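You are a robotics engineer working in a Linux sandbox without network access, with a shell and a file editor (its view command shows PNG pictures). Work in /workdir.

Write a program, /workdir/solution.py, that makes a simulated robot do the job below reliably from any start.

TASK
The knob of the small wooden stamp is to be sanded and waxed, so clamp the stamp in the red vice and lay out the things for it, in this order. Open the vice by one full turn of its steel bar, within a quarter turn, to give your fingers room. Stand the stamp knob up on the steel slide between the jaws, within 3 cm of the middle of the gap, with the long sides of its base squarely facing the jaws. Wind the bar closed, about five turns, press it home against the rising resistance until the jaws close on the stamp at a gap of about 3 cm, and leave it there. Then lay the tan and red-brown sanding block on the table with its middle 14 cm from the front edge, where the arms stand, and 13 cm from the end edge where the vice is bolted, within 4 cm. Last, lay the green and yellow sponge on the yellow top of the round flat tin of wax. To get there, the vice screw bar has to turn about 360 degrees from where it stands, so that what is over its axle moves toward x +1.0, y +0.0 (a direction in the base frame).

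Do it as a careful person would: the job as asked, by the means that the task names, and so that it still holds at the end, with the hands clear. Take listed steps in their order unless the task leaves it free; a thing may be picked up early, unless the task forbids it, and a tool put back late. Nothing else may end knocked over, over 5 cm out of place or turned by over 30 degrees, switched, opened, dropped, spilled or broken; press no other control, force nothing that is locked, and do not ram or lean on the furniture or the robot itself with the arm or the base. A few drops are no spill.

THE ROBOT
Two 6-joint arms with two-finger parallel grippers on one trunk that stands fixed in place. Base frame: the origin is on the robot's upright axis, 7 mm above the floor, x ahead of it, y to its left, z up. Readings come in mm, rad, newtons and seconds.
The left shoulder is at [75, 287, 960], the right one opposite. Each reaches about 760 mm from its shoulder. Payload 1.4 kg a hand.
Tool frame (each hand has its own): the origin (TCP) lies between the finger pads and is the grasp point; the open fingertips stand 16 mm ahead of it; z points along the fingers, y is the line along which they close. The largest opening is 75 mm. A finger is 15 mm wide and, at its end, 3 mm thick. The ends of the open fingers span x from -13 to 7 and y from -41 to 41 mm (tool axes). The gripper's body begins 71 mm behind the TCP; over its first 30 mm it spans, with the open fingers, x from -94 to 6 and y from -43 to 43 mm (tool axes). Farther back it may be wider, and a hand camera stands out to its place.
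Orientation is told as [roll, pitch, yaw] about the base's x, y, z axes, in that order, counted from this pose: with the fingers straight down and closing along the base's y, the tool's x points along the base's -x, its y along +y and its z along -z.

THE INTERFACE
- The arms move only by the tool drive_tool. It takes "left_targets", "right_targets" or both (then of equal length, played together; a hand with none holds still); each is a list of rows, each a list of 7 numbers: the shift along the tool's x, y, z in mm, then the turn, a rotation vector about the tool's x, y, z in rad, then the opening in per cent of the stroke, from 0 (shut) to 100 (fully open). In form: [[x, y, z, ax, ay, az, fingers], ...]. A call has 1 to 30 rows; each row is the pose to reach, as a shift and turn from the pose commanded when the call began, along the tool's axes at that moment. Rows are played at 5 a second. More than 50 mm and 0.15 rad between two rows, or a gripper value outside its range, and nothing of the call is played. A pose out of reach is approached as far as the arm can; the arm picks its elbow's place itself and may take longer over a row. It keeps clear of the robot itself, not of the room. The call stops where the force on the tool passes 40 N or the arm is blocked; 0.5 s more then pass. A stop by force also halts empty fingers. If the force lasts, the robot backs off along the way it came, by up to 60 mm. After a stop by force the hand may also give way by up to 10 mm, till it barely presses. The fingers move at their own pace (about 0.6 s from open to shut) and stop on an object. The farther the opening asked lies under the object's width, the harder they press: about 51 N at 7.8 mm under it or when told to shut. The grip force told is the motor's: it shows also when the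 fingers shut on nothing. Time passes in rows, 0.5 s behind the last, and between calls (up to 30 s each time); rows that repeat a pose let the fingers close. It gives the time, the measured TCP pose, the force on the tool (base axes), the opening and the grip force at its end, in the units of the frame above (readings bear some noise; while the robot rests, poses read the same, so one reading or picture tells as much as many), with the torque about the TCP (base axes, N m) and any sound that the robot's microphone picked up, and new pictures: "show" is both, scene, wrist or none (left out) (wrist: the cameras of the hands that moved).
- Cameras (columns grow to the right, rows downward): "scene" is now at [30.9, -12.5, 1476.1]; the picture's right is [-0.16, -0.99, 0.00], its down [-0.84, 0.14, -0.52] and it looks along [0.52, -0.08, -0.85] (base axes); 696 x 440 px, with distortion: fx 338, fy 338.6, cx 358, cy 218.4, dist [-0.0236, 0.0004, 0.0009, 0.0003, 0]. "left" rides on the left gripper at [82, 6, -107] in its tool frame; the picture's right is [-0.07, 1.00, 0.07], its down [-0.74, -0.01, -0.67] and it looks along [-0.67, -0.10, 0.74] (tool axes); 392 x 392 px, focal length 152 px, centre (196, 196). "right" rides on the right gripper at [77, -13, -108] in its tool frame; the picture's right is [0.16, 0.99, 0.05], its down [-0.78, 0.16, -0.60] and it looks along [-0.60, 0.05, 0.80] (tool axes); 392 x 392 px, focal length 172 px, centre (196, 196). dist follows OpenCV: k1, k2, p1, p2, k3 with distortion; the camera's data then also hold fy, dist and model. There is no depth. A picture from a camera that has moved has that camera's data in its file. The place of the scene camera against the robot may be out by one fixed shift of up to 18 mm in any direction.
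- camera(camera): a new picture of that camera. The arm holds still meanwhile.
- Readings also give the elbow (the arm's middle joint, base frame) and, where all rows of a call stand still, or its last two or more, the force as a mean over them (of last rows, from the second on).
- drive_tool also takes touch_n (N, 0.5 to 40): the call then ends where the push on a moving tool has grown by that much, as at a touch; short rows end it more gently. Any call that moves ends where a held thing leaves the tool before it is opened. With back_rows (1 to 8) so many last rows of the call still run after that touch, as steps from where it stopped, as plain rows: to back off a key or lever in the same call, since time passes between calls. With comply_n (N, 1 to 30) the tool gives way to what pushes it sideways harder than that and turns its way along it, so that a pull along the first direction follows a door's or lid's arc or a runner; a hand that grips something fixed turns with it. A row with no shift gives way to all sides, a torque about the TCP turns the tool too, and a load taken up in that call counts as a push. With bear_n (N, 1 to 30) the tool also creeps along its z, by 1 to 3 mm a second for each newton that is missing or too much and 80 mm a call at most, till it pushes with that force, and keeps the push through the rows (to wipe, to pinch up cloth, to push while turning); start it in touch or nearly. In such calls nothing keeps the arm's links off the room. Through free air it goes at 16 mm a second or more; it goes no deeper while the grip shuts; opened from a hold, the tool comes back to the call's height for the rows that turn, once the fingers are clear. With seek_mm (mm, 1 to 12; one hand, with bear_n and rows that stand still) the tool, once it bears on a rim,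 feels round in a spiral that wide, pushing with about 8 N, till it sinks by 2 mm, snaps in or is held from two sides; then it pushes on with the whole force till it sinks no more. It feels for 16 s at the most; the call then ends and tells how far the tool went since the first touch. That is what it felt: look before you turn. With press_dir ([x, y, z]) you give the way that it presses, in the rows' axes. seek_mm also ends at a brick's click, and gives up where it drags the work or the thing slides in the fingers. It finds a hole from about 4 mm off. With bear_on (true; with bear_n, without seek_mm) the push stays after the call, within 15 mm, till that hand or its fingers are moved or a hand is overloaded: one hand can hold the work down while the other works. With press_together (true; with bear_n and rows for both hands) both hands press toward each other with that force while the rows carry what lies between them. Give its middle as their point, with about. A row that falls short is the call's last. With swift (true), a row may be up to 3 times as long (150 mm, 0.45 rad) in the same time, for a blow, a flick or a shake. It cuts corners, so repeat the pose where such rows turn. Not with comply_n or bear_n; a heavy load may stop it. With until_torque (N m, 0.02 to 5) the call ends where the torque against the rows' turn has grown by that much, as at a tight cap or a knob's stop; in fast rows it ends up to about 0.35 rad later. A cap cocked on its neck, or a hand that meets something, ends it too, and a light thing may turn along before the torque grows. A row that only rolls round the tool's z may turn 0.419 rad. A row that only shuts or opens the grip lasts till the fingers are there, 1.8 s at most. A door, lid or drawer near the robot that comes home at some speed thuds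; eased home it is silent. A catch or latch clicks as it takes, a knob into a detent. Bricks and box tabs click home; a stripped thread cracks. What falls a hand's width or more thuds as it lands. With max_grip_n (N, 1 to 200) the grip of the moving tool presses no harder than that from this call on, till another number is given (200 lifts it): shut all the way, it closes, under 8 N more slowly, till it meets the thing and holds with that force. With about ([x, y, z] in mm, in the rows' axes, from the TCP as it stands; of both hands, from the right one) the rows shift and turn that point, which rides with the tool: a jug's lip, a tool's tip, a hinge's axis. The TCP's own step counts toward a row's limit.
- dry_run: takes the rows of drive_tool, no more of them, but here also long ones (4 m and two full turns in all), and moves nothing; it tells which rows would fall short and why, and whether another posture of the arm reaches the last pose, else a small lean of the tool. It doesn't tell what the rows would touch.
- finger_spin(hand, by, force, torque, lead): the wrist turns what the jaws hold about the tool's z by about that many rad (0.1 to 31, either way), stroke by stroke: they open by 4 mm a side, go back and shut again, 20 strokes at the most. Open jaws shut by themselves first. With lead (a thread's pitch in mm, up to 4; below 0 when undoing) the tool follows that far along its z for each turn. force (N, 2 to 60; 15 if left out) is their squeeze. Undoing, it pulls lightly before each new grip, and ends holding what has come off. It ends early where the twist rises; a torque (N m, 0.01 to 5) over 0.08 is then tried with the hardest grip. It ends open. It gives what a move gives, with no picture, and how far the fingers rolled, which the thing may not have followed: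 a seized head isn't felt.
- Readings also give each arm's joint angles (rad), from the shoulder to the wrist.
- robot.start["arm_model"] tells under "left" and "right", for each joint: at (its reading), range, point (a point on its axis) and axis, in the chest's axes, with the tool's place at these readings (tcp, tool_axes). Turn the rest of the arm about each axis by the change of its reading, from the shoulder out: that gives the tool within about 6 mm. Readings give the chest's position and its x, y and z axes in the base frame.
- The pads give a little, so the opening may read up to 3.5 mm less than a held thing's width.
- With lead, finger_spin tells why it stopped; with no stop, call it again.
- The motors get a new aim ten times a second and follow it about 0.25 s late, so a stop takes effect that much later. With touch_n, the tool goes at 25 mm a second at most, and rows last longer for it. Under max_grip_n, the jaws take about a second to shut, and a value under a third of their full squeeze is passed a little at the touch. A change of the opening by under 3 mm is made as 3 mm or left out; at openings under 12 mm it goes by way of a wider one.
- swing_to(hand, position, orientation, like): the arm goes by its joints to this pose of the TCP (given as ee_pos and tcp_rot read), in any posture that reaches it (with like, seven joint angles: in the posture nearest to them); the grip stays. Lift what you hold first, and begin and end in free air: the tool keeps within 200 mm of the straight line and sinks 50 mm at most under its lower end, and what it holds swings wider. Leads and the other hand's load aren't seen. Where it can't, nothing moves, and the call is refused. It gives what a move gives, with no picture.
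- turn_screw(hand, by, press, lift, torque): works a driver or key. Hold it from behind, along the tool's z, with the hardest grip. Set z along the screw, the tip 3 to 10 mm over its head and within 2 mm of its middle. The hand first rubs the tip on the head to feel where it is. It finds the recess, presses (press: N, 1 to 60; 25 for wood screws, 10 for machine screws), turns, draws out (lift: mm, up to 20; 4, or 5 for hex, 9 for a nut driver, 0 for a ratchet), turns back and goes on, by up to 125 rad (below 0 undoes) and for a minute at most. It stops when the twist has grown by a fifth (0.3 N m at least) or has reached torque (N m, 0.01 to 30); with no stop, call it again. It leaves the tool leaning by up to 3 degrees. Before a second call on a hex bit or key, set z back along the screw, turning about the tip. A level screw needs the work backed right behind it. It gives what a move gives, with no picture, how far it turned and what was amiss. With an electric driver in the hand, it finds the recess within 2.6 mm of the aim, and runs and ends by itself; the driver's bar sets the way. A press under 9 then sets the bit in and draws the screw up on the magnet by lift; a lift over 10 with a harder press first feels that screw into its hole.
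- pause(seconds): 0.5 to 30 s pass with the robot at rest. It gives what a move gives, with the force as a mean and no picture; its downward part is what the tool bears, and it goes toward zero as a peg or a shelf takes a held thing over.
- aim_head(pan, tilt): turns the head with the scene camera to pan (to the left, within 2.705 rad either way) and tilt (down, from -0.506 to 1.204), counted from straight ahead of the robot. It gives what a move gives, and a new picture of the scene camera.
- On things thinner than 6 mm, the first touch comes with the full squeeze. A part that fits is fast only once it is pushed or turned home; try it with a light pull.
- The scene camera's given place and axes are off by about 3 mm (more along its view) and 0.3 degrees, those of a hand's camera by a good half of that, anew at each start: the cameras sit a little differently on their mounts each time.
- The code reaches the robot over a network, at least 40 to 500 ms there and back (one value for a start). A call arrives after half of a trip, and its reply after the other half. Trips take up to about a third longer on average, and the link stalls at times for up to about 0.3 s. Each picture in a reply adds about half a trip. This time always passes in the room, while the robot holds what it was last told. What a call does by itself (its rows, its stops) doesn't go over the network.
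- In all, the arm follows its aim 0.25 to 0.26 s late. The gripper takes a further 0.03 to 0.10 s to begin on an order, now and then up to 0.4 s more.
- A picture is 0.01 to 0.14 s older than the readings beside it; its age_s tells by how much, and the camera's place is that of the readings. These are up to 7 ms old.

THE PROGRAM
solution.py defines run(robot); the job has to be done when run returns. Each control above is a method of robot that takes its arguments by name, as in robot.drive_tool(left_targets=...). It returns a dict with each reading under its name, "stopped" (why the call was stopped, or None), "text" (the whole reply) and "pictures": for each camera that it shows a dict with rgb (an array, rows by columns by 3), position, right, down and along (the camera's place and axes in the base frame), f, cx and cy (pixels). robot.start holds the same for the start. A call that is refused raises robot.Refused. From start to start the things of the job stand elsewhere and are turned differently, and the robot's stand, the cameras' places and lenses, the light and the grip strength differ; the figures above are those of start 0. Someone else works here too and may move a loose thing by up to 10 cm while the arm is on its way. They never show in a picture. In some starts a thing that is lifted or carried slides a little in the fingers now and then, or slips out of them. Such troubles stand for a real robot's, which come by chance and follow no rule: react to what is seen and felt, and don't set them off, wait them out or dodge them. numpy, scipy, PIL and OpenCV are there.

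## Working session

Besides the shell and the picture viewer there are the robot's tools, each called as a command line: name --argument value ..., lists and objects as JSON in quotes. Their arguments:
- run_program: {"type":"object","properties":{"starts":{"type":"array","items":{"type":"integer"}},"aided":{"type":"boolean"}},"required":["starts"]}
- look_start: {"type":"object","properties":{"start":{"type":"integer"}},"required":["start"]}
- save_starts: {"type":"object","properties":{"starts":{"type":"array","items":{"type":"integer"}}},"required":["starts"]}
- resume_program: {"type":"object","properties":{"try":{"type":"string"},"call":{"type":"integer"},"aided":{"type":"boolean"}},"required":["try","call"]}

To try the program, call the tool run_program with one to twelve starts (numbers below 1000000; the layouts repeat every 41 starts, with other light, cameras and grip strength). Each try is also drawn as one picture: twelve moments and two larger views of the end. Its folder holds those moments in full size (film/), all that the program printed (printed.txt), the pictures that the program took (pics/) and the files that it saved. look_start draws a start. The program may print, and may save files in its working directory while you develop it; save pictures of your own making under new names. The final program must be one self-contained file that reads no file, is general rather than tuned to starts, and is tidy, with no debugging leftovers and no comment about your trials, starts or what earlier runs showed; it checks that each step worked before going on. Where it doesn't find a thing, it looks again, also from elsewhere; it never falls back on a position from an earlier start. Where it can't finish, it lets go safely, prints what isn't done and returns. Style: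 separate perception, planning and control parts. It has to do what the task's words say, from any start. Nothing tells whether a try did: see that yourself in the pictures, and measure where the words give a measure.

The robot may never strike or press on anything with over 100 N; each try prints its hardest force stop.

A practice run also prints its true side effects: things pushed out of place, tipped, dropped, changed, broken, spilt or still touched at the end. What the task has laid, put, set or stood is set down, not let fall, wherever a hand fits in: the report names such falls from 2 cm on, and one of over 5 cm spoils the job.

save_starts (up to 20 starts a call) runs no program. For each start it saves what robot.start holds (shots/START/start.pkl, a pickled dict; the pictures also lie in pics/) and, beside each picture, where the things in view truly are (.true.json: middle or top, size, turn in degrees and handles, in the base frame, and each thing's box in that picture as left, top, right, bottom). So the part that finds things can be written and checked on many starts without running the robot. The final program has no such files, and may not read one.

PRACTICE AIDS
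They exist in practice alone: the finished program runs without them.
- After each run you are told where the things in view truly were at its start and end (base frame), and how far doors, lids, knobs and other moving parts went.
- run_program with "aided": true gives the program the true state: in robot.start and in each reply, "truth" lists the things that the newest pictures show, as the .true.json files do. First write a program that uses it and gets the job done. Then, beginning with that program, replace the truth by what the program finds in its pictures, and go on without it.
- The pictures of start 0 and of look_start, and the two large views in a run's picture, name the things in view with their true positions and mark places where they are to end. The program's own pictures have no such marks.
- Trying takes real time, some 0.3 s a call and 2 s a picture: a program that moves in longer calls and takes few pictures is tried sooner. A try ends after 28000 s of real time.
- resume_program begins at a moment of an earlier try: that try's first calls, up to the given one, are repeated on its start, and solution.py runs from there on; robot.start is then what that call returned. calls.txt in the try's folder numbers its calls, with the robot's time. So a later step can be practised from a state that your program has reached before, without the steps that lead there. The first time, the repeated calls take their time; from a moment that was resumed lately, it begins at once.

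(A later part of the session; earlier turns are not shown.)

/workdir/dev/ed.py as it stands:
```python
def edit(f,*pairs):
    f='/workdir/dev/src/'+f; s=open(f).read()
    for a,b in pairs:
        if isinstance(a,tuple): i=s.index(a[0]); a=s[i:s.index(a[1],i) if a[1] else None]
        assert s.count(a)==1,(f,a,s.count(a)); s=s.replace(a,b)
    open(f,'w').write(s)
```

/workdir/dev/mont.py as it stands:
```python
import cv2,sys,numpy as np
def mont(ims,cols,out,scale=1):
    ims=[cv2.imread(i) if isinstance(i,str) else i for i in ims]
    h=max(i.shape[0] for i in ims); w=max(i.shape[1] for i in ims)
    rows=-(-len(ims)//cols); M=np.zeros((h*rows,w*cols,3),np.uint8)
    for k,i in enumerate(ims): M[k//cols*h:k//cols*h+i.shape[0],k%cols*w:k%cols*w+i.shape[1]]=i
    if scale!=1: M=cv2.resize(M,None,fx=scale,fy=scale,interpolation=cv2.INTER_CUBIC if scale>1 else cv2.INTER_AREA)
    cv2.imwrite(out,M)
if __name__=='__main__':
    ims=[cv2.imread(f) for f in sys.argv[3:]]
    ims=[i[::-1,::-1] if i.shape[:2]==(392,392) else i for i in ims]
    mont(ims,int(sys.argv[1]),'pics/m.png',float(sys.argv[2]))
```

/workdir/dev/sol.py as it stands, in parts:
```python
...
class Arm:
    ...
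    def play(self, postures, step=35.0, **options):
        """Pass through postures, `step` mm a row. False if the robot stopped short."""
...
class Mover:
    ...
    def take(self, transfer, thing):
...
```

run_program --starts '[36,4,19,39,11,28]' --aided true

```text
start 36: the program ran to its end; ended at 780 s after 564 calls; force stops 0; side effects: none; picture: runs/016_start36/film.png
truly, at the start (base frame, mm): vice screw bar middle [748.0, -105.0, 850.0], turned to 3400.0 degrees (shut 0.0, open 200.0); grade stamp middle [565.0, 66.0, 842.0], turned -162.0 degrees; vice jaw middle [740.0, -30.0, 875.0], slid to 57.8 (shut 0.0, open 82.0); sanding block middle [789.0, 344.0, 819.0], turned -102.0 degrees; right front corner of the table top [468.0, 223.0, 803.0], turned -83.0 degrees; scouring sponge middle [564.0, 379.0, 820.0]; tin of table wax middle [391.0, 350.0, 814.0], turned -8.0 degrees; moisture meter power key middle [620.0, 530.0, 829.0], slid to -0.0 (shut 0.0, open 2.0); moisture meter middle [647.0, 511.0, 817.0], turned -35.0 degrees
truly, at the end (base frame, mm): vice screw bar middle [745.0, -75.0, 850.0], turned to 1618.7 degrees (shut 0.0, open 200.0); grade stamp middle [730.0, 12.0, 905.0], turned -164.0 degrees; vice jaw middle [736.0, 0.0, 875.0], slid to 27.5 (shut 0.0, open 82.0); sanding block middle [484.0, 116.0, 819.0], turned 177.0 degrees; right front corner of the table top [468.0, 223.0, 803.0], turned -83.0 degrees; scouring sponge middle [398.0, 353.0, 841.0]; tin of table wax middle [391.0, 350.0, 814.0], turned -8.0 degrees
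truly, parts that move: vice screw bar turns from 0 (shut) to 200 (open) degrees: 3400 at the start, 1618.7 to 3767 on the way, 1618.7 at the end; vice jaw slides from 0 (shut) to 82 (open) mm: 57.8 at the start, 27.5 to 64 on the way, 27.5 at the end; moisture meter power key slides from 0 (shut) to 2 (open) mm: -0 at the start, -0 to -0 on the way, -0 at the end; sander switch turns from -22 (shut) to 22 (open) degrees: -22 at the start, -22 to -22 on the way, -22 at the end; sanding disc turns from 0 (shut) to 360 (open) degrees: 0 at the start, 0 to 0 on the way, 0 at the end
cost 6.3 True width 29.2 of 31
#112  held q0.86 m104 [-14 -38 149] y-1 t12 err[-2  9  0] -2 t12 (array([-0.2, -0.5,  0.4]), array([ 1.5,  2. , -0.8]))
#127 SET stamp True [ -3 -49  68] y1 t12 err[-12   8   3] -2 t0 off [ 2.1 -1.8  1.6]
#130  sight 63.5+-0.4 q0.69 tracked 62.6
#130  conf stamp q0.97 m94 w0.67 [ -6 -47  63] y3 t1 err[-7  4 -2] 0 t0
[82+8 c2.8 F4 3674+0][154+7 c3.1 F6 3518+2][28+9 c2.3 F3 3490+2][156+5 c1.9 F4 3338-2][28+5 c2.7 F4 3308+0][156+5 c2.0 F4 3154-2][30+3 c1.8 F4 3126-4][160+5 c2.7 F4 2964-2][190+5 c3.1 F3 2774-2][156+6 c3.5 F4 2616+0][26+7 c2.3 F3 2590-0][156+10 c3.1 F4 2430+4][20+7 c2.5 F3 2411+3][156+8 c3.2 F4 2257+1][30+6 c2.3 F3 2229-1][156+9 c3.1 F4 2070+2][20+10 c1.8 F3 2048+4][156+9 c2.9 F4 1894+2][28+4 c2.1 F3 1869-1][160+4 c2.1 F4 1709-1][24+4 c2.3 F3 1686-2][66+10 c1.5 F10 1619-1]
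#464 wound 2138 gap 27.0 Fmed 2.6 [ 4.9  5.8  6.7  7.6  8.8 10.3]
#467  sight 28.7+-0.3 q0.74 tracked 27.0
#467  conf stamp q0.95 m81 w0.73 [ -7 -14  62] y8 t2 err[-8  3 -3] -1 t0
#471 find sanding block [ 93 304   0] y71 t0 err[-8  3 -4] 0 t0
#474  conf sanding block q0.97 m111 w0.92 [ 93 306  -5] y71 t0 err[-8  5 -8] 0 t0
#478  conf sanding block q0.95 m106 w0.89 [ 98 304  -4] y71 t0 err[-3  4 -7] 0 t0
#486 DRAG left True 117 mm -20 [-22 309   0] y51 t0 err[-19   6  -4] -2 t0
#489 find sanding block [-12 305   0] y53 t0 err[-7  3 -4] -0 t0
#492  conf sanding block q0.97 m87 w0.93 [ -4 305  -2] y53 t0 err[ 0  5 -5] 0 t0
#498  conf sanding block q0.99 m107 w0.95 [ -7 310  -2] y53 t0 err[-3  9 -5] 0 t0
#503  settle 6.0/1.2 [ 0.8  1.2 -5.8]
#507 TAKE sanding block left cost 7.3 True width 61.5 of 63
#509  held q0.79 m72 [-235  126   43] y-6 t1 err[-6  2 -2] 2 t0 (array([-4.3, -0.5, -4.4]), array([-0.8, -1.6,  0. ]))
#514  settle 3.4/1.5 [ 2.5 -1.3  1.8]
#523 SET sanding block True [-229  118    1] y-7 t2 err[-4  3 -3] 3 t0 off [ 6.2 -3.5  1. ]
#526 find sanding block [-231  120    0] y-10 t0 err[-7  5 -4] 0 t0
#527 find sponge [-123  365    0] y-55 t0 err[-8  2 -4]
#528 find tin [-296  359    0] y-21 t0 err[-9  4 -2] -6 t0
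#531  conf sponge q0.93 m101 w0.93 [-124  364   -3] y-55 t0 err[-9  2 -6]
#537  conf sponge q0.84 m112 w0.89 [-126  363   -4] y-55 t0 err[-11   0  -8]
#546 TAKE sponge left cost 2.2 True width 58.5 of 66
#548  held q0.48 m55 [-300  357   57] y-37 t1 err[-11   3  -6] (array([ 3. , -0.4, -1.1]), array([-0.9, -1.2, -2.7]))
#561 SET sponge True [-292  359   28] y-39 t1 err[-12   1   4] off [4.  0.7 4.2]
The job is done.
#564 cpu 50

start 4: the program ran to its end; ended at 137 s after 87 calls; force stops 0; side effects: none; picture: runs/016_start4/film.png
truly, at the start (base frame, mm): vice screw bar middle [249.0, -577.0, 788.0], turned to 3400.0 degrees (shut 0.0, open 200.0); grade stamp middle [335.0, -263.0, 781.0], turned 44.0 degrees; vice jaw middle [299.0, -527.0, 811.0], slid to 54.0 (shut 0.0, open 76.0); sanding block middle [537.0, -321.0, 760.0], turned 80.0 degrees; right front corner of the table top [330.0, -182.0, 745.0], turned -135.0 degrees; scouring sponge middle [448.0, -166.0, 760.0]; tin of table wax middle [344.0, -86.0, 755.0], turned -141.0 degrees
truly, at the end (base frame, mm): vice screw bar middle [245.0, -580.0, 788.0], turned to 3700.3 degrees (shut 0.0, open 200.0); grade stamp middle [335.0, -263.0, 781.0], turned 44.0 degrees; vice jaw middle [296.0, -530.0, 811.0], slid to 58.8 (shut 0.0, open 76.0); sanding block middle [537.0, -321.0, 760.0], turned 80.0 degrees; right front corner of the table top [330.0, -182.0, 745.0], turned -135.0 degrees; scouring sponge middle [448.0, -166.0, 760.0]; tin of table wax middle [344.0, -86.0, 755.0], turned -141.0 degrees
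truly, parts that move: vice screw bar turns from 0 (shut) to 200 (open) degrees: 3400 at the start, 3400 to 3700.3 on the way, 3700.3 at the end; vice jaw slides from 0 (shut) to 76 (open) mm: 54 at the start, 54 to 58.8 on the way, 58.8 at the end; sander switch turns from -22 (shut) to 22 (open) degrees: -22 at the start, -22 to -22 on the way, -22 at the end; moisture meter power key slides from 0 (shut) to 1 (open) mm: -0 at the start, -0 to -0 on the way, -0 at the end; sanding disc turns from 0 (shut) to 360 (open) degrees: 0 at the start, 0 to 0 on the way, 0 at the end
#36 ready n11 scale 0.954 gap 56.5 bar -20 [-372.   -8.] [2.3 3.9 5.5]
[142-7 c1.0 F3 3528+14]#60 STOP None ["right hand out of reach, approached as far as the arm can: row 2 (row 2: the arm would meet the robot's body; short by 10.0 mm and 0.035 rad)"]
[0+0 c1.5 F6 3582-40]#71  settle 45.3/4.0 [ 1.4 45.3  1.3]
[148+16 c1.6 F16 3700-10]
#85 wound 290 gap 61.3 Fmed 2.6 [-1.4  2.7 10.1 14.1 15.5 16.4]
Stopped: the bar went 290 degrees instead of a full turn. Not done: opening the vice, standing the stamp in the vice, closing the vice, laying out the sanding block, laying the sponge on the tin.
#86 STOP None ['right hand out of reach, approached as far as the arm can: row 7 (row 7: joint 4 at its end (1 is at the shoulder); short by 11.0 mm and 0.035 rad)']
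#87 cpu 18

start 19: the program ran to its end; ended at 809 s after 581 calls; force stops 0; side effects: none; picture: runs/016_start19/film.png
truly, at the start (base frame, mm): vice screw bar middle [683.0, -221.0, 873.0], turned to 3400.0 degrees (shut 0.0, open 200.0); grade stamp middle [534.0, -24.0, 865.0], turned -85.0 degrees; vice jaw middle [686.0, -142.0, 898.0], slid to 59.6 (shut 0.0, open 84.0); sanding block middle [757.0, 193.0, 841.0], turned -84.0 degrees; right front corner of the table top [449.0, 157.0, 825.0], turned -92.0 degrees; scouring sponge middle [571.0, 247.0, 842.0]; tin of table wax middle [376.0, 258.0, 836.0], turned 58.0 degrees; moisture meter power key middle [677.0, 388.0, 851.0], slid to -0.0 (shut 0.0, open 2.0); moisture meter middle [709.0, 376.0, 838.0], turned -20.0 degrees
truly, at the end (base frame, mm): vice screw bar middle [684.0, -190.0, 873.0], turned to 1631.4 degrees (shut 0.0, open 200.0); grade stamp middle [683.0, -96.0, 931.0], turned 1.0 degrees; vice jaw middle [687.0, -111.0, 898.0], slid to 28.6 (shut 0.0, open 84.0); sanding block middle [444.0, 43.0, 841.0], turned -45.0 degrees; right front corner of the table top [449.0, 157.0, 825.0], turned -92.0 degrees; scouring sponge middle [366.0, 251.0, 881.0]; tin of table wax middle [376.0, 258.0, 836.0], turned 58.0 degrees
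truly, parts that move: vice screw bar turns from 0 (shut) to 200 (open) degrees: 3400 at the start, 1631.4 to 3767.4 on the way, 1631.4 at the end; vice jaw slides from 0 (shut) to 84 (open) mm: 59.6 at the start, 28.6 to 66 on the way, 28.6 at the end; moisture meter power key slides from 0 (shut) to 2 (open) mm: -0 at the start, -0 to -0 on the way, -0 at the end; sander switch turns from -22 (shut) to 22 (open) degrees: -22 at the start, -22 to -22 on the way, -22 at the end; sanding disc turns from 0 (shut) to 360 (open) degrees: 0 at the start, 0 to 0 on the way, 0 at the end
err[  1 -10   0] -1 t0
#420 DRAG left True 75 mm 40 [-23 282   0] y-39 t0 err[-58   4  -2] 37 t0
#423 find sanding block [ 39 273   0] y-75 t0 err[ 7 -9 -2] 0 t0
#426  conf sanding block q1.00 m92 w0.91 [ 40 270   0] y-76 t0 err[  8 -12  -2] -0 t0
#430  conf sanding block q0.96 m94 w0.86 [ 36 270   2] y-76 t0 err[  3 -12   0] -0 t0
#439 DRAG left True 37 mm 40 [ 12 294   0] y-35 t0 err[-7 -1 -2] 34 t0
#442 find sanding block [ 25 288   0] y-70 t0 err[ 7 -8 -2] -0 t0
#445  conf sanding block q1.00 m94 w0.95 [ 25 288   0] y-70 t0 err[ 7 -8 -2] -1 t0
#449  conf sanding block q0.96 m94 w0.86 [ 22 288   2] y-70 t0 err[ 4 -8  0] -1 t0
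#458 DRAG left True 37 mm 40 [ -2 310   0] y-30 t0 err[ 1 -8 -2] 28 t0
#461 find sanding block [  4 310   0] y-58 t0 err[ 7 -8 -2] -1 t0
#464  conf sanding block q1.00 m89 w0.90 [  4 309   0] y-59 t0 err[ 7 -9 -2] -1 t0
#468  conf sanding block q0.99 m96 w0.89 [  1 309   1] y-58 t0 err[ 3 -9 -1] -1 t0
#478 DRAG left True 34 mm 20 [-21 292   0] y-38 t0 err[ 5 -8 -2] 3 t0
#481 find sanding block [-19 293   0] y-42 t0 err[ 8 -7 -2] -1 t0
#484  conf sanding block q0.94 m89 w0.92 [-16 288  -1] y-43 t0 err[ 11 -13  -3] -1 t0
#489  conf sanding block q0.93 m112 w0.90 [-19 288   3] y-43 t0 err[  8 -13   1] -1 t0
#500 STOP stopped in row 6 (left hand): the held thing left the tool; the commanded pose is now the measured one []
#500 TAKE sanding block left cost 3.4 True width 30.7 of 67
#504 find sanding block [-26 291   0] y-41 t0 err[ 7 -7 -2] -0 t0
#507  conf sanding block q0.94 m81 w0.87 [-23 287   0] y-42 t0 err[ 10 -12  -2] -1 t0
#512  conf sanding block q0.89 m92 w0.85 [-23 285   2] y-42 t0 err[ 10 -14   0] -1 t0
#517  settle 4.0/1.2 [-0.7  1.  -3.8]
#523 TAKE sanding block left cost 3.6 True width 69.4 of 67
#526  held q0.87 m115 [-241  118   35] y-39 t2 err[ 6 -7  1] 1 t0 (array([ 0.4, -0.3, -2.5]), array([-2.2, -1.2, -1.4]))
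#538 SET sanding block True [-235  115    3] y-42 t1 err[ 6 -6  1] 1 t0 off [ 4.  -2.4  3.4]
#541 find sanding block [-237  113    0] y-43 t0 err[ 4 -8 -2] -1 t0
#542 find sponge [-124  311    0] y82 t0 err[ 6 -8 -2]
#543 find tin [-311  315    0] y18 t0 err[ 4 -6  0] -43 t0
#546  conf sponge q0.99 m111 w0.93 [-123  317    0] y82 t0 err[ 7 -2 -3]
#554  conf sponge q0.87 m124 w0.93 [-120  316    0] y82 t0 err[11 -3 -2]
#565 TAKE sponge left cost 3.0 True width 30.9 of 69
#567  held q0.26 m28 None None
#578 SET sponge True [-312  315   22] y52 t0 err[ 13   1 -18] off [-1.1  0.  -1.8]
The job is done.
#581 cpu 59

start 39: the program ran to its end; ended at 734 s after 547 calls; force stops 0; side effects: none; picture: runs/016_start39/film.png
truly, at the start (base frame, mm): vice screw bar middle [443.0, -374.0, 848.0], turned to 3400.0 degrees (shut 0.0, open 200.0); grade stamp middle [446.0, -187.0, 840.0], turned -114.0 degrees; vice jaw middle [491.0, -314.0, 873.0], slid to 57.9 (shut 0.0, open 82.0); sanding block middle [689.0, -19.0, 816.0], turned -81.0 degrees; right front corner of the table top [481.0, 57.0, 801.0], turned -129.0 degrees; scouring sponge middle [581.0, 175.0, 818.0]; tin of table wax middle [546.0, 69.0, 812.0], turned 143.0 degrees
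truly, at the end (base frame, mm): vice screw bar middle [462.0, -350.0, 848.0], turned to 1638.6 degrees (shut 0.0, open 200.0); grade stamp middle [519.0, -282.0, 904.0], turned -39.0 degrees; vice jaw middle [510.0, -291.0, 873.0], slid to 27.9 (shut 0.0, open 82.0); sanding block middle [419.0, -27.0, 816.0], turned -49.0 degrees; right front corner of the table top [481.0, 57.0, 801.0], turned -129.0 degrees; scouring sponge middle [545.0, 72.0, 839.0]; tin of table wax middle [546.0, 69.0, 812.0], turned 143.0 degrees
truly, parts that move: vice screw bar turns from 0 (shut) to 200 (open) degrees: 3400 at the start, 1638.6 to 3797 on the way, 1638.6 at the end; vice jaw slides from 0 (shut) to 82 (open) mm: 57.9 at the start, 27.9 to 64.7 on the way, 27.9 at the end; sander switch turns from -22 (shut) to 22 (open) degrees: -22 at the start, -22 to -22 on the way, -22 at the end; sanding disc turns from 0 (shut) to 360 (open) degrees: 0 at the start, 0 to 0 on the way, 0 at the end; moisture meter power key slides from 0 (shut) to 2 (open) mm: -0 at the start, -0 to -0 on the way, -0 at the end
 [  0 -34 147] y-0 t8 err[ 2 -3 -1] 0 t8 (array([-1. ,  0.2,  1.8]), array([-0.5,  0.3,  0.2]))
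#182 SET stamp True [  1 -47  58] y-0 t8 err[7 2 0] -0 t0 off [ 0.5 -0.9 -5.6]
#185  sight 63.1+-0.5 q0.67 tracked 62.6
#185  conf stamp q0.92 m119 w0.51 [  2 -46  60] y1 t2 err[ 7 -3  3] 1 t0
[101+0 c1.3 F4 3664-1][163+0 c1.0 F5 3506-6][208-9 c1.2 F3 3300-8][168-5 c1.4 F4 3132-8][170-7 c1.0 F3 2967-13][163+0 c1.2 F3 2799-9][25+0 c1.5 F3 2764+2][166+0 c1.0 F3 2607-7][200-5 c1.4 F4 2406-6][162+0 c1.1 F5 2243-5][200-4 c1.4 F3 2043-5][164-1 c1.4 F3 1881-7][164+0 c1.2 F4 1719-9][25+0 c2.3 F3 1682+3][49+13 c1.9 F9 1639-3]
#421 wound 2128 gap 27.1 Fmed 2.2 [2.  1.2 2.  4.4 8.  9.5]
#424  sight 29.0+-0.4 q0.59 tracked 27.1
#424  conf stamp q0.84 m87 w0.61 [  1 -11  61] y-3 t2 err[ 6 -2  2] -3 t2
#427 find sanding block [-31 292   0] y-42 t0 err[ 6 -4  4] -0 t0
#431  conf sanding block q0.93 m82 w0.94 [-32 290  -2] y-42 t0 err[ 4 -5  3] -1 t0
#438  settle 8.3/3.0 [-2.6  1.9 -7.6]
#439  conf sanding block q0.90 m75 w0.86 [-31 291   0] y-42 t0 err[ 5 -5  4] -1 t0
#446 DRAG left True 68 mm 40 [-74 242   0] y-2 t0 err[-32 -13   4] 23 t0
#450 find sanding block [-52 272   0] y-25 t0 err[ 6 -3  4] -1 t0
#453  conf sanding block q1.00 m109 w0.92 [-55 275  -1] y-26 t0 err[5 1 3] -1 t0
#459  conf sanding block q0.94 m102 w0.90 [-56 274  -1] y-26 t0 err[3 1 3] -1 t0
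#469 DRAG right True 40 mm 20 [-80 245   0] y-5 t0 err[ -2 -14   4] 4 t0
#473 find sanding block [-81 258   0] y-10 t0 err[ 6 -3  4] -0 t0
#476  conf sanding block q0.93 m63 w0.91 [-83 257  -2] y-10 t0 err[ 3 -3  2] -1 t0
#481  conf sanding block q0.95 m71 w0.82 [-82 255   2] y-10 t0 err[ 3 -5  6] -0 t0
#491 TAKE sanding block left cost 4.2 True width 67.3 of 64
#494  held q0.94 m78 [-235  119   33] y-8 t2 err[ 6 -3  3] 1 t0 (array([-1.9,  0.4,  1.7]), array([-0.7,  2.1, -1.9]))
#506 SET sanding block True [-230  119    0] y-10 t1 err[ 7 -3  5] -1 t0 off [ 3.6 -2.8  0.2]
#509 find sanding block [-234  120    0] y-11 t0 err[ 4 -1  4] -1 t0
#510 find sponge [-234  374    0] y22 t0 err[ 7 -2  3]
#511 find tin [-196  270    0] y69 t0 err[ 4 -2  5] 67 t0
#514  conf sponge q0.84 m87 w0.91 [-231  373   -4] y21 t0 err[ 9 -5 -1]
#519  conf sponge q0.74 m95 w0.81 [-228  373   -5] y21 t0 err[11 -7 -1]
#524  settle 6.0/1.2 [-2.7  0.  -5.4]
#529 TAKE sponge left cost 2.9 True width 56.1 of 66
#531  held q0.37 m39 None None
#544 SET sponge True [-193  272   25] y22 t1 err[ 9 -6  8] off [ 3.4 -0.8  1.1]
The job is done.
#547 cpu 50

start 11: the program ran to its end; ended at 735 s after 479 calls; force stops 0; side effects: none; picture: runs/016_start11/film.png
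truly, at the start (base frame, mm): vice screw bar middle [630.0, -20.0, 881.0], turned to 3400.0 degrees (shut 0.0, open 200.0); grade stamp middle [447.0, 138.0, 873.0], turned -164.0 degrees; vice jaw middle [635.0, 58.0, 906.0], slid to 59.8 (shut 0.0, open 84.0); sanding block middle [766.0, 389.0, 849.0], turned -129.0 degrees; right front corner of the table top [408.0, 367.0, 832.0], turned -94.0 degrees; scouring sponge middle [516.0, 443.0, 850.0]; moisture meter middle [656.0, 583.0, 846.0], turned -42.0 degrees
truly, at the end (base frame, mm): vice screw bar middle [632.0, 11.0, 881.0], turned to 1635.2 degrees (shut 0.0, open 200.0); grade stamp middle [640.0, 104.0, 939.0], turned 175.0 degrees; vice jaw middle [637.0, 89.0, 906.0], slid to 28.8 (shut 0.0, open 84.0); sanding block middle [400.0, 255.0, 849.0], turned -162.0 degrees; right front corner of the table top [408.0, 367.0, 832.0], turned -94.0 degrees; scouring sponge middle [331.0, 542.0, 872.0]; tin of table wax middle [330.0, 539.0, 844.0], turned -169.0 degrees
truly, parts that move: vice screw bar turns from 0 (shut) to 200 (open) degrees: 3400 at the start, 1635.2 to 3764.5 on the way, 1635.2 at the end; vice jaw slides from 0 (shut) to 84 (open) mm: 59.8 at the start, 28.8 to 66.2 on the way, 28.8 at the end; sander switch turns from -22 (shut) to 22 (open) degrees: -22 at the start, -22 to -22 on the way, -22 at the end; moisture meter power key slides from 0 (shut) to 2 (open) mm: -0 at the start, -0 to -0 on the way, -0 at the end; sanding disc turns from 0 (shut) to 360 (open) degrees: 0 at the start, 0 to 0 on the way, 0 at the end
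e width 30.4 of 32
#111  held q0.79 m104 [-22 -30 147] y0 t7 err[ 2 -6 -1] -0 t7 (array([-0.2, -0.3, -1.9]), array([-0.1,  1.3,  0.7]))
#128 SET stamp True [  3 -48  65] y-0 t8 err[ 1 -4  1] -1 t0 off [ 2.5 -2.   0.6]
#131  sight 62.5+-0.3 q0.74 tracked 62.4
#131  conf stamp q0.83 m110 w0.34 [  2 -45  63] y-0 t1 err[ 2 -6  0] -1 t0
[106-3 c2.8 F3 3662-2][162+2 c1.7 F3 3496+2][192+1 c1.9 F3 3304+2][162+3 c2.3 F2 3141+3][194+3 c2.1 F3 2946+4][170-4 c1.3 F3 2784-4][198-0 c2.6 F3 2581+1][162+4 c2.8 F3 2416+4][194-1 c2.3 F2 2226-0][164-2 c1.6 F2 2065-3][202-1 c2.6 F3 1861-1][166-2 c2.4 F2 1696-2][58+4 c2.4 F8 1635+1]
#374 wound 2130 gap 26.9 Fmed 1.8 [1.5 2.4 4.  5.5 7.1 7.8]
#379  sight 25.2+-0.2 q0.71 tracked 26.9
#379  conf stamp q0.74 m102 w0.51 [ 1 -8 63] y-0 t5 err[ 2 -6 -1] 0 t5
#383 find sanding block [101 267   0] y55 t0 err[ 3 -6 -2] -0 t0
#387  conf sanding block q0.97 m115 w0.84 [102 265   2] y55 t0 err[ 3 -8  0] -1 t0
#393  conf sanding block q0.48 m54 w0.47 None
#393 DRAG left False 36 mm -20 [ 70 254   0] y35 t0 err[-77 -40  -2] -19 t0
#397 find sanding block [143 290   0] y54 t0 err[ 3 -7 -2] -0 t0
#401  conf sanding block q0.93 m114 w0.82 [143 291   2] y54 t0 err[ 3 -7  1] -1 t0
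#405  conf sanding block q0.92 m136 w0.83 [144 291   3] y54 t0 err[ 4 -6  1] -1 t0
#413 DRAG left True 120 mm 0 [ 30 306   0] y54 t0 err[-6 -5 -2] 1 t0
#416 find sanding block [ 39 305   0] y53 t0 err[ 3 -6 -2] -0 t0
#419  conf sanding block q1.00 m102 w0.95 [ 39 305   1] y53 t0 err[ 4 -6 -1] -0 t0
#423  conf sanding block q0.88 m106 w0.90 [ 39 306   2] y53 t0 err[ 4 -5  0] -0 t0
#428  settle 3.2/1.2 [0.4 0.4 3.2]
#432 TAKE sanding block left cost 4.8 True width 65.7 of 65
#435  held q0.69 m73 [-242  117   35] y23 t3 err[ 1 -3  1] 1 t0 (array([-1.7,  0.6, -3.9]), array([-0.2, -3. ,  0.1]))
#446 SET sanding block True [-236  115    5] y23 t1 err[ 1 -5  4] 1 t0 off [ 3.5 -2.8  5.2]
#449 find sanding block [-237  115    0] y22 t0 err[ 1 -4 -1] -0 t0
#450 find sponge [-139  302    0] y25 t0 err[ 3 -4 -1]
#451 find tin [-321  382    0] y21 t0 err[ 4 -1  0] 5 t0
#454  conf sponge q0.88 m99 w0.90 [-137  302   -2] y26 t0 err[ 5 -4 -3]
#459  conf sponge q0.76 m107 w0.82 [-137  303   -1] y26 t0 err[ 5 -3 -3]
#464 TAKE sponge left cost 1.7 True width 61.4 of 69
#466  held q0.50 m61 [-323  381   56] y25 t1 err[ 2 -3 -1] (array([ 2. , -0.1, -3.2]), array([ 0.7, -2.3,  0.3]))
#476 SET sponge True [-320  381   21] y26 t0 err[ 3 -4 -1] off [ 0.8 -0.4 -2.9]
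The job is done.
#479 cpu 45

start 28: the program ran to its end; ended at 636 s after 510 calls; force stops 0; side effects: none; picture: runs/016_start28/film.png
truly, at the start (base frame, mm): vice screw bar middle [738.0, -164.0, 855.0], turned to 3400.0 degrees (shut 0.0, open 200.0); grade stamp middle [627.0, -4.0, 846.0], turned 116.0 degrees; vice jaw middle [740.0, -86.0, 880.0], slid to 58.9 (shut 0.0, open 83.0); sanding block middle [759.0, 170.0, 823.0], turned -24.0 degrees; right front corner of the table top [504.0, 209.0, 807.0], turned -92.0 degrees; scouring sponge middle [548.0, 284.0, 824.0]; tin of table wax middle [425.0, 319.0, 818.0], turned 12.0 degrees; moisture meter middle [734.0, 407.0, 820.0], turned -86.0 degrees
truly, at the end (base frame, mm): vice screw bar middle [738.0, -133.0, 855.0], turned to 1619.6 degrees (shut 0.0, open 200.0); grade stamp middle [735.0, -43.0, 911.0], turned 169.0 degrees; vice jaw middle [741.0, -56.0, 880.0], slid to 28.1 (shut 0.0, open 83.0); sanding block middle [818.0, 152.0, 823.0], turned -25.0 degrees; right front corner of the table top [504.0, 209.0, 807.0], turned -92.0 degrees; scouring sponge middle [548.0, 284.0, 824.0]; tin of table wax middle [425.0, 319.0, 818.0], turned 12.0 degrees
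truly, parts that move: vice screw bar turns from 0 (shut) to 200 (open) degrees: 3400 at the start, 1619.6 to 3766.8 on the way, 1619.6 at the end; vice jaw slides from 0 (shut) to 83 (open) mm: 58.9 at the start, 28.1 to 65.3 on the way, 28.1 at the end; sander switch turns from -22 (shut) to 22 (open) degrees: -22 at the start, -22 to -22 on the way, -22 at the end; moisture meter power key slides from 0 (shut) to 2 (open) mm: -0 at the start, -0 to -0 on the way, -0 at the end; sanding disc turns from 0 (shut) to 360 (open) degrees: 0 at the start, 0 to 0 on the way, 0 at the end
#35 ready n11 scale 1.043 gap 57.1 bar -16 [-370.   -6.] [-2.5  1.8  2.3]
[120+11 c1.9 F3 3525-1][158+10 c2.6 F4 3684-2][30+5 c1.3 F3 3708+4][56-4 c2.2 F3 3767+1]
#92 wound 364 gap 63.2 Fmed 2.4 [3.3 2.8 3.1 3.4 2.9 2.7]
#95 find stamp [-111   21    0] y-63 t0 err[-3  1  2] -0 t0
#99  conf stamp q0.66 m85 w0.74 [-110   22    2] y-59 t0 err[-3  2  5] 4 t0
#103  conf stamp q0.72 m117 w0.70 [-109   23    3] y-63 t0 err[-2  3  5] -0 t0
#114 TAKE stamp right cost 6.6 True width 29.8 of 31
#117  held q0.76 m98 [-31 -41 152] y-1 t10 err[-2  3  3] 1 t10 (array([-5.2,  1.8, -5. ]), array([ 0.9, -0.5,  1.4]))
#134 SET stamp True [ -5 -45  69] y1 t12 err[-8 13  9] 6 t2 off [0.3 2.8 2.2]
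#137  sight 62.5+-0.3 q0.73 tracked 63.2
#137  conf stamp q0.81 m83 w0.71 [ -7 -46  63] y-2 t2 err[-3  6  3] 3 t2
[96+8 c3.4 F3 3674-2][158+6 c2.3 F3 3518-4][20+10 c3.3 F3 3496-2][152+12 c1.4 F3 3340+2][28+10 c4.2 F3 3315-1][166+0 c1.3 F3 3159-10][12+10 c2.8 F3 3135+1][148+15 c1.8 F4 2983+5][34+8 c3.3 F3 2956-2][148+16 c1.5 F3 2801+5][32+10 c3.9 F3 2774-0][148+17 c1.5 F3 2620+6][38+5 c3.2 F3 2594-6][150+13 c1.4 F3 2436+2][24+10 c3.3 F3 2415-1][150+15 c1.6 F4 2260+4][34+5 c1.7 F3 2236-6][163+0 c1.3 F3 2078-11][17+9 c2.7 F3 2051-1][156+8 c1.4 F4 1897-3][20+8 c2.6 F3 1876-2][156+7 c1.9 F3 1721-3][22+9 c1.9 F2 1698-2][74+9 c1.6 F9 1620+2]
#492 wound 2146 gap 27.4 Fmed 2.2 [4.6 5.4 6.5 6.7 8.3 8.8]
#495  sight 28.8+-0.3 q0.69 tracked 27.4
#495  conf stamp q0.77 m66 w0.66 [ -8 -12  64] y-13 t2 err[-5  4  4] -3 t0
#498 find sanding block [ 11 192   0] y-23 t0 err[-5  2  1] 0 t0
#502  conf sanding block q0.97 m90 w0.89 [ 10 196   0] y-22 t0 err[-6  7  2] 1 t0
#506  conf sanding block q0.35 m33 w0.36 None
#506 DRAG left False 80 mm 0 [-65 204   0] y-23 t0 err[-143   35    1] 1 t0
#510 find sanding block [ 68 176   0] y-23 t0 err[-4  2  1] 1 t0
Stopped: the sanding block lies out of the hands' reach. Not done: laying out the sanding block, laying the sponge on the tin.
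#510 cpu 45
```

```bash
cd /workdir
sed -n '/^#3[7-9]/,/^#72/p' runs/016_start4/trace.txt | cut -c1-190; python3 dev/lg.py 1 016_start19 419 430 489 546 554 567 581 016_start28 510
```

```text
#37 r grip<wind<open_vice [-174.9 -378.5  327.8] aim [ 0.2 -0.5 -1.7] dq [ -2  14 -12  12   5  -3] w 0.0 F [ 0.1  0.3 -0.8] sp 73
#38 r travel<wind<open_vice [ -39.5 -190.1   56.6] aim [-0.8  2.1 -1. ] dq [ 0  7  6  1 10 -6] w 0.0 F [ 0.7  1.2 -0.3] sp 121
#39 r wind<open_vice<run [ -39.8 -170.8    8.3] aim [-0.5  2.8 -2.7] dq [  2  10   6 -10   9   5] w 0.0 F [ 1.4  1.8 -1. ] sp 131
#40 r stroke<wind<open_vice [ -39.8 -170.7    7.7] aim [-0.6  2.6 -2.1] dq [ 2  8  6 -8  8  5] w 0.0 F [ 1.2  1.6 -0.8] sp 131
#41 r nudge<stroke<wind [ -42.4 -120.4   -1. ] aim [0.9 5.  5.1] dq [ 13 -11   9   5  12  13] w 0.0 F [ 1.  2. -0.] sp 181
#42 r push_round<stroke<wind [ -45.8 -120.1   14.3] aim [-4.7  6.2  5. ] dq [ 1 16  0 57 20 -9] w 0.0 F [-1.5  1.9  2.2] sp 173
#43 r push_round<stroke<wind [ -59.5 -116.8   25.7] aim [-2.3  3.4  4.1] dq [  0  13  -3  46  12 -10] w 0.0 F [-0.9  1.3  2. ] sp 167
#44 r push_round<stroke<wind [ -64.7 -115.8   39. ] aim [-1.4  0.8  7.4] dq [ -3 -16   9  25   3  10] w 0.0 F [-1.6 -1.4  2. ] sp 174
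#45 r push_round<stroke<wind [ -64.6 -117.1   56.8] aim [-0.8 -0.1  6.7] dq [ -4 -15   3  26   2   5] w 0.0 F [-1.9 -1.8  2. ] sp 184
#46 r push_round<stroke<wind [ -61.9 -118.7   70.2] aim [2.4 0.5 9.2] dq [  0 -16   1  24  22   7] w 0.0 F [-0.5 -0.9  2.2] sp 187
#47 r push_round<stroke<wind [ -53.8 -118.1   82.6] aim [ 4.4  0.8 10.5] dq [  4 -21   1  13  32   8] w 0.0 F [ 0.6 -0.3  1.9] sp 189
#48 r push_round<stroke<wind [ -42.6 -117.8   92.7] aim [ 5.6  1.2 11.9] dq [  6 -26   1   3  37  12] w 0.0 F [ 1.3 -0.1  1.8] sp 190
#49 r push_round<stroke<wind [ -30.3 -117.3  100.8] aim [ 7.5  1.3 12.4] dq [  9 -20  -8  -1  43  15] w 0.0 F [1.8 0.4 1.9] sp 189
#50 r push_round<stroke<wind [ -15.1 -116.9  104.7] aim [ 8.6  0.9 11.9] dq [  9 -18  -9 -13  43  16] w 0.0 F [2.7 0.7 1.5] sp 181
#51 r push_round<stroke<wind [   3.  -116.9  108.5] aim [6.8 0.5 6.6] dq [  7  -4  -9 -18  34   5] w 0.0 F [2.8 1.2 0.7] sp 174
#52 r stroke<wind<open_vice [ -10.4 -166.3  107.8] aim [-0.9 -1.6 -4.1] dq [-3 15 -9  5 -9 -5] w 0.0 F [-0.6 -0.1 -0.2] sp 133
#54 r stroke<wind<open_vice [  -8.5 -170.5    0.3] aim [ 1.8  0.4 -3.3] dq [  4  10  -7 -12   0  11] w 0.0 F [ 1.1  1.  -0.9] sp 119
#55 r nudge<stroke<wind [   1.2 -134.9  -10.9] aim [-6.  15.2  5.1] dq [23 -2 19 33 20  9] w 0.0 F [ 0.5  4.7 -0.3] sp 162
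#56 r push_round<stroke<wind [  -4.3 -133.2   -9.4] aim [-18.4  27.4  12.4] dq [ 28   5  29 124  38   7] w 0.0 F [-4.4  6.2  2.2] sp 169
#57 r push_round<stroke<wind [ -13.4 -132.2   -4.2] aim [-24.4  37.3  17. ] dq [ 40  18  37 175  51   4] w 0.0 F [-5.2 10.   2.8] sp 171
#58 r push_round<stroke<wind [ -20.5 -131.6    1. ] aim [-31.3  46.3  19.1] dq [ 53  29  52 207  49   3] w 0.0 F [-5.4 14.1  2.5] sp 172
#59 r push_round<stroke<wind [ -21.1 -130.8    1.9] aim [-38.6  55.   19.2] dq [ 64  41  73 215  47  30] w 0.0 F [-4.3 18.   1.3] sp 171
#60 r push_round<stroke<wind [ -22.8 -130.8    3.7] aim [0. 0. 0.] dq [0 0 0 0 0 0] w 0.0 F [0. 0. 0.] sp 172
#61 r stroke<wind<open_vice [ -44.3 -116.9    2.3] aim [ 33.4 -53.2  -5.4] dq [ -51  -53  -97 -123  -38  -26] w 0.0 F [ -1.9 -22.2  -0.7] sp 136
#64 r stroke<wind<open_vice [ -54.  -109.5    3.4] aim [ 47.3 -60.6  -6.4] dq [ -50  -74 -101 -200  -12   10] w 0.0 F [  2.2 -24.7  -3.3] sp 135
#65 r nudge<settle<stroke [-70.  -96.3  16.6] aim [ 42.1 -55.6 -12.8] dq [ -50  -58 -119 -162  -16    1] w 0.0 F [ -0.4 -27.2  -3.3] sp 145
#66 r nudge<settle<stroke [ -61.7 -105.8   10.5] aim [ 44.8 -62.3  -8.1] dq [ -58  -77 -107 -186  -14  -10] w 0.0 F [  0.4 -28.1  -3. ] sp 138
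#67 r nudge<settle<stroke [ -50.4 -120.1    2.8] aim [ 45.3 -64.9   0.3] dq [ -56  -93  -93 -190  -13  -16] w 0.0 F [  0.7 -26.7  -1.9] sp 131
#68 r nudge<settle<stroke [ -38.2 -137.1   -2. ] aim [ 44.9 -65.6   7.4] dq [ -52 -105  -76 -200  -12  -13] w 0.0 F [  1.5 -24.5  -1.3] sp 124
#69 r nudge<settle<stroke [ -38.2 -137.1   -2. ] aim [ 45.  -65.5   7.5] dq [ -52 -105  -76 -200  -12  -11] w 0.0 F [  1.5 -24.5  -1.2] sp 124
#70 r nudge<settle<stroke [ -38.2 -137.1   -2. ] aim [ 45.  -65.5   7.7] dq [ -52 -105  -76 -200  -12   -8] w 0.0 F [  1.5 -24.5  -1.2] sp 124
#71 r nudge<settle<stroke [ -38.  -137.4   -1.7] aim [ 45.  -65.1   7.6] dq [ -52 -103  -76 -199   -8  -12] w 0.0 F [  1.7 -24.2  -1.2] sp 124
#72 r nudge<stroke<wind [ -31.4 -102.4    2.3] aim [ 43.8 -48.8   4.4] dq [ -34  -73  -59 -185  -21  -19] w 0.0 F [  5.7 -15.   -2.3] sp 171
```

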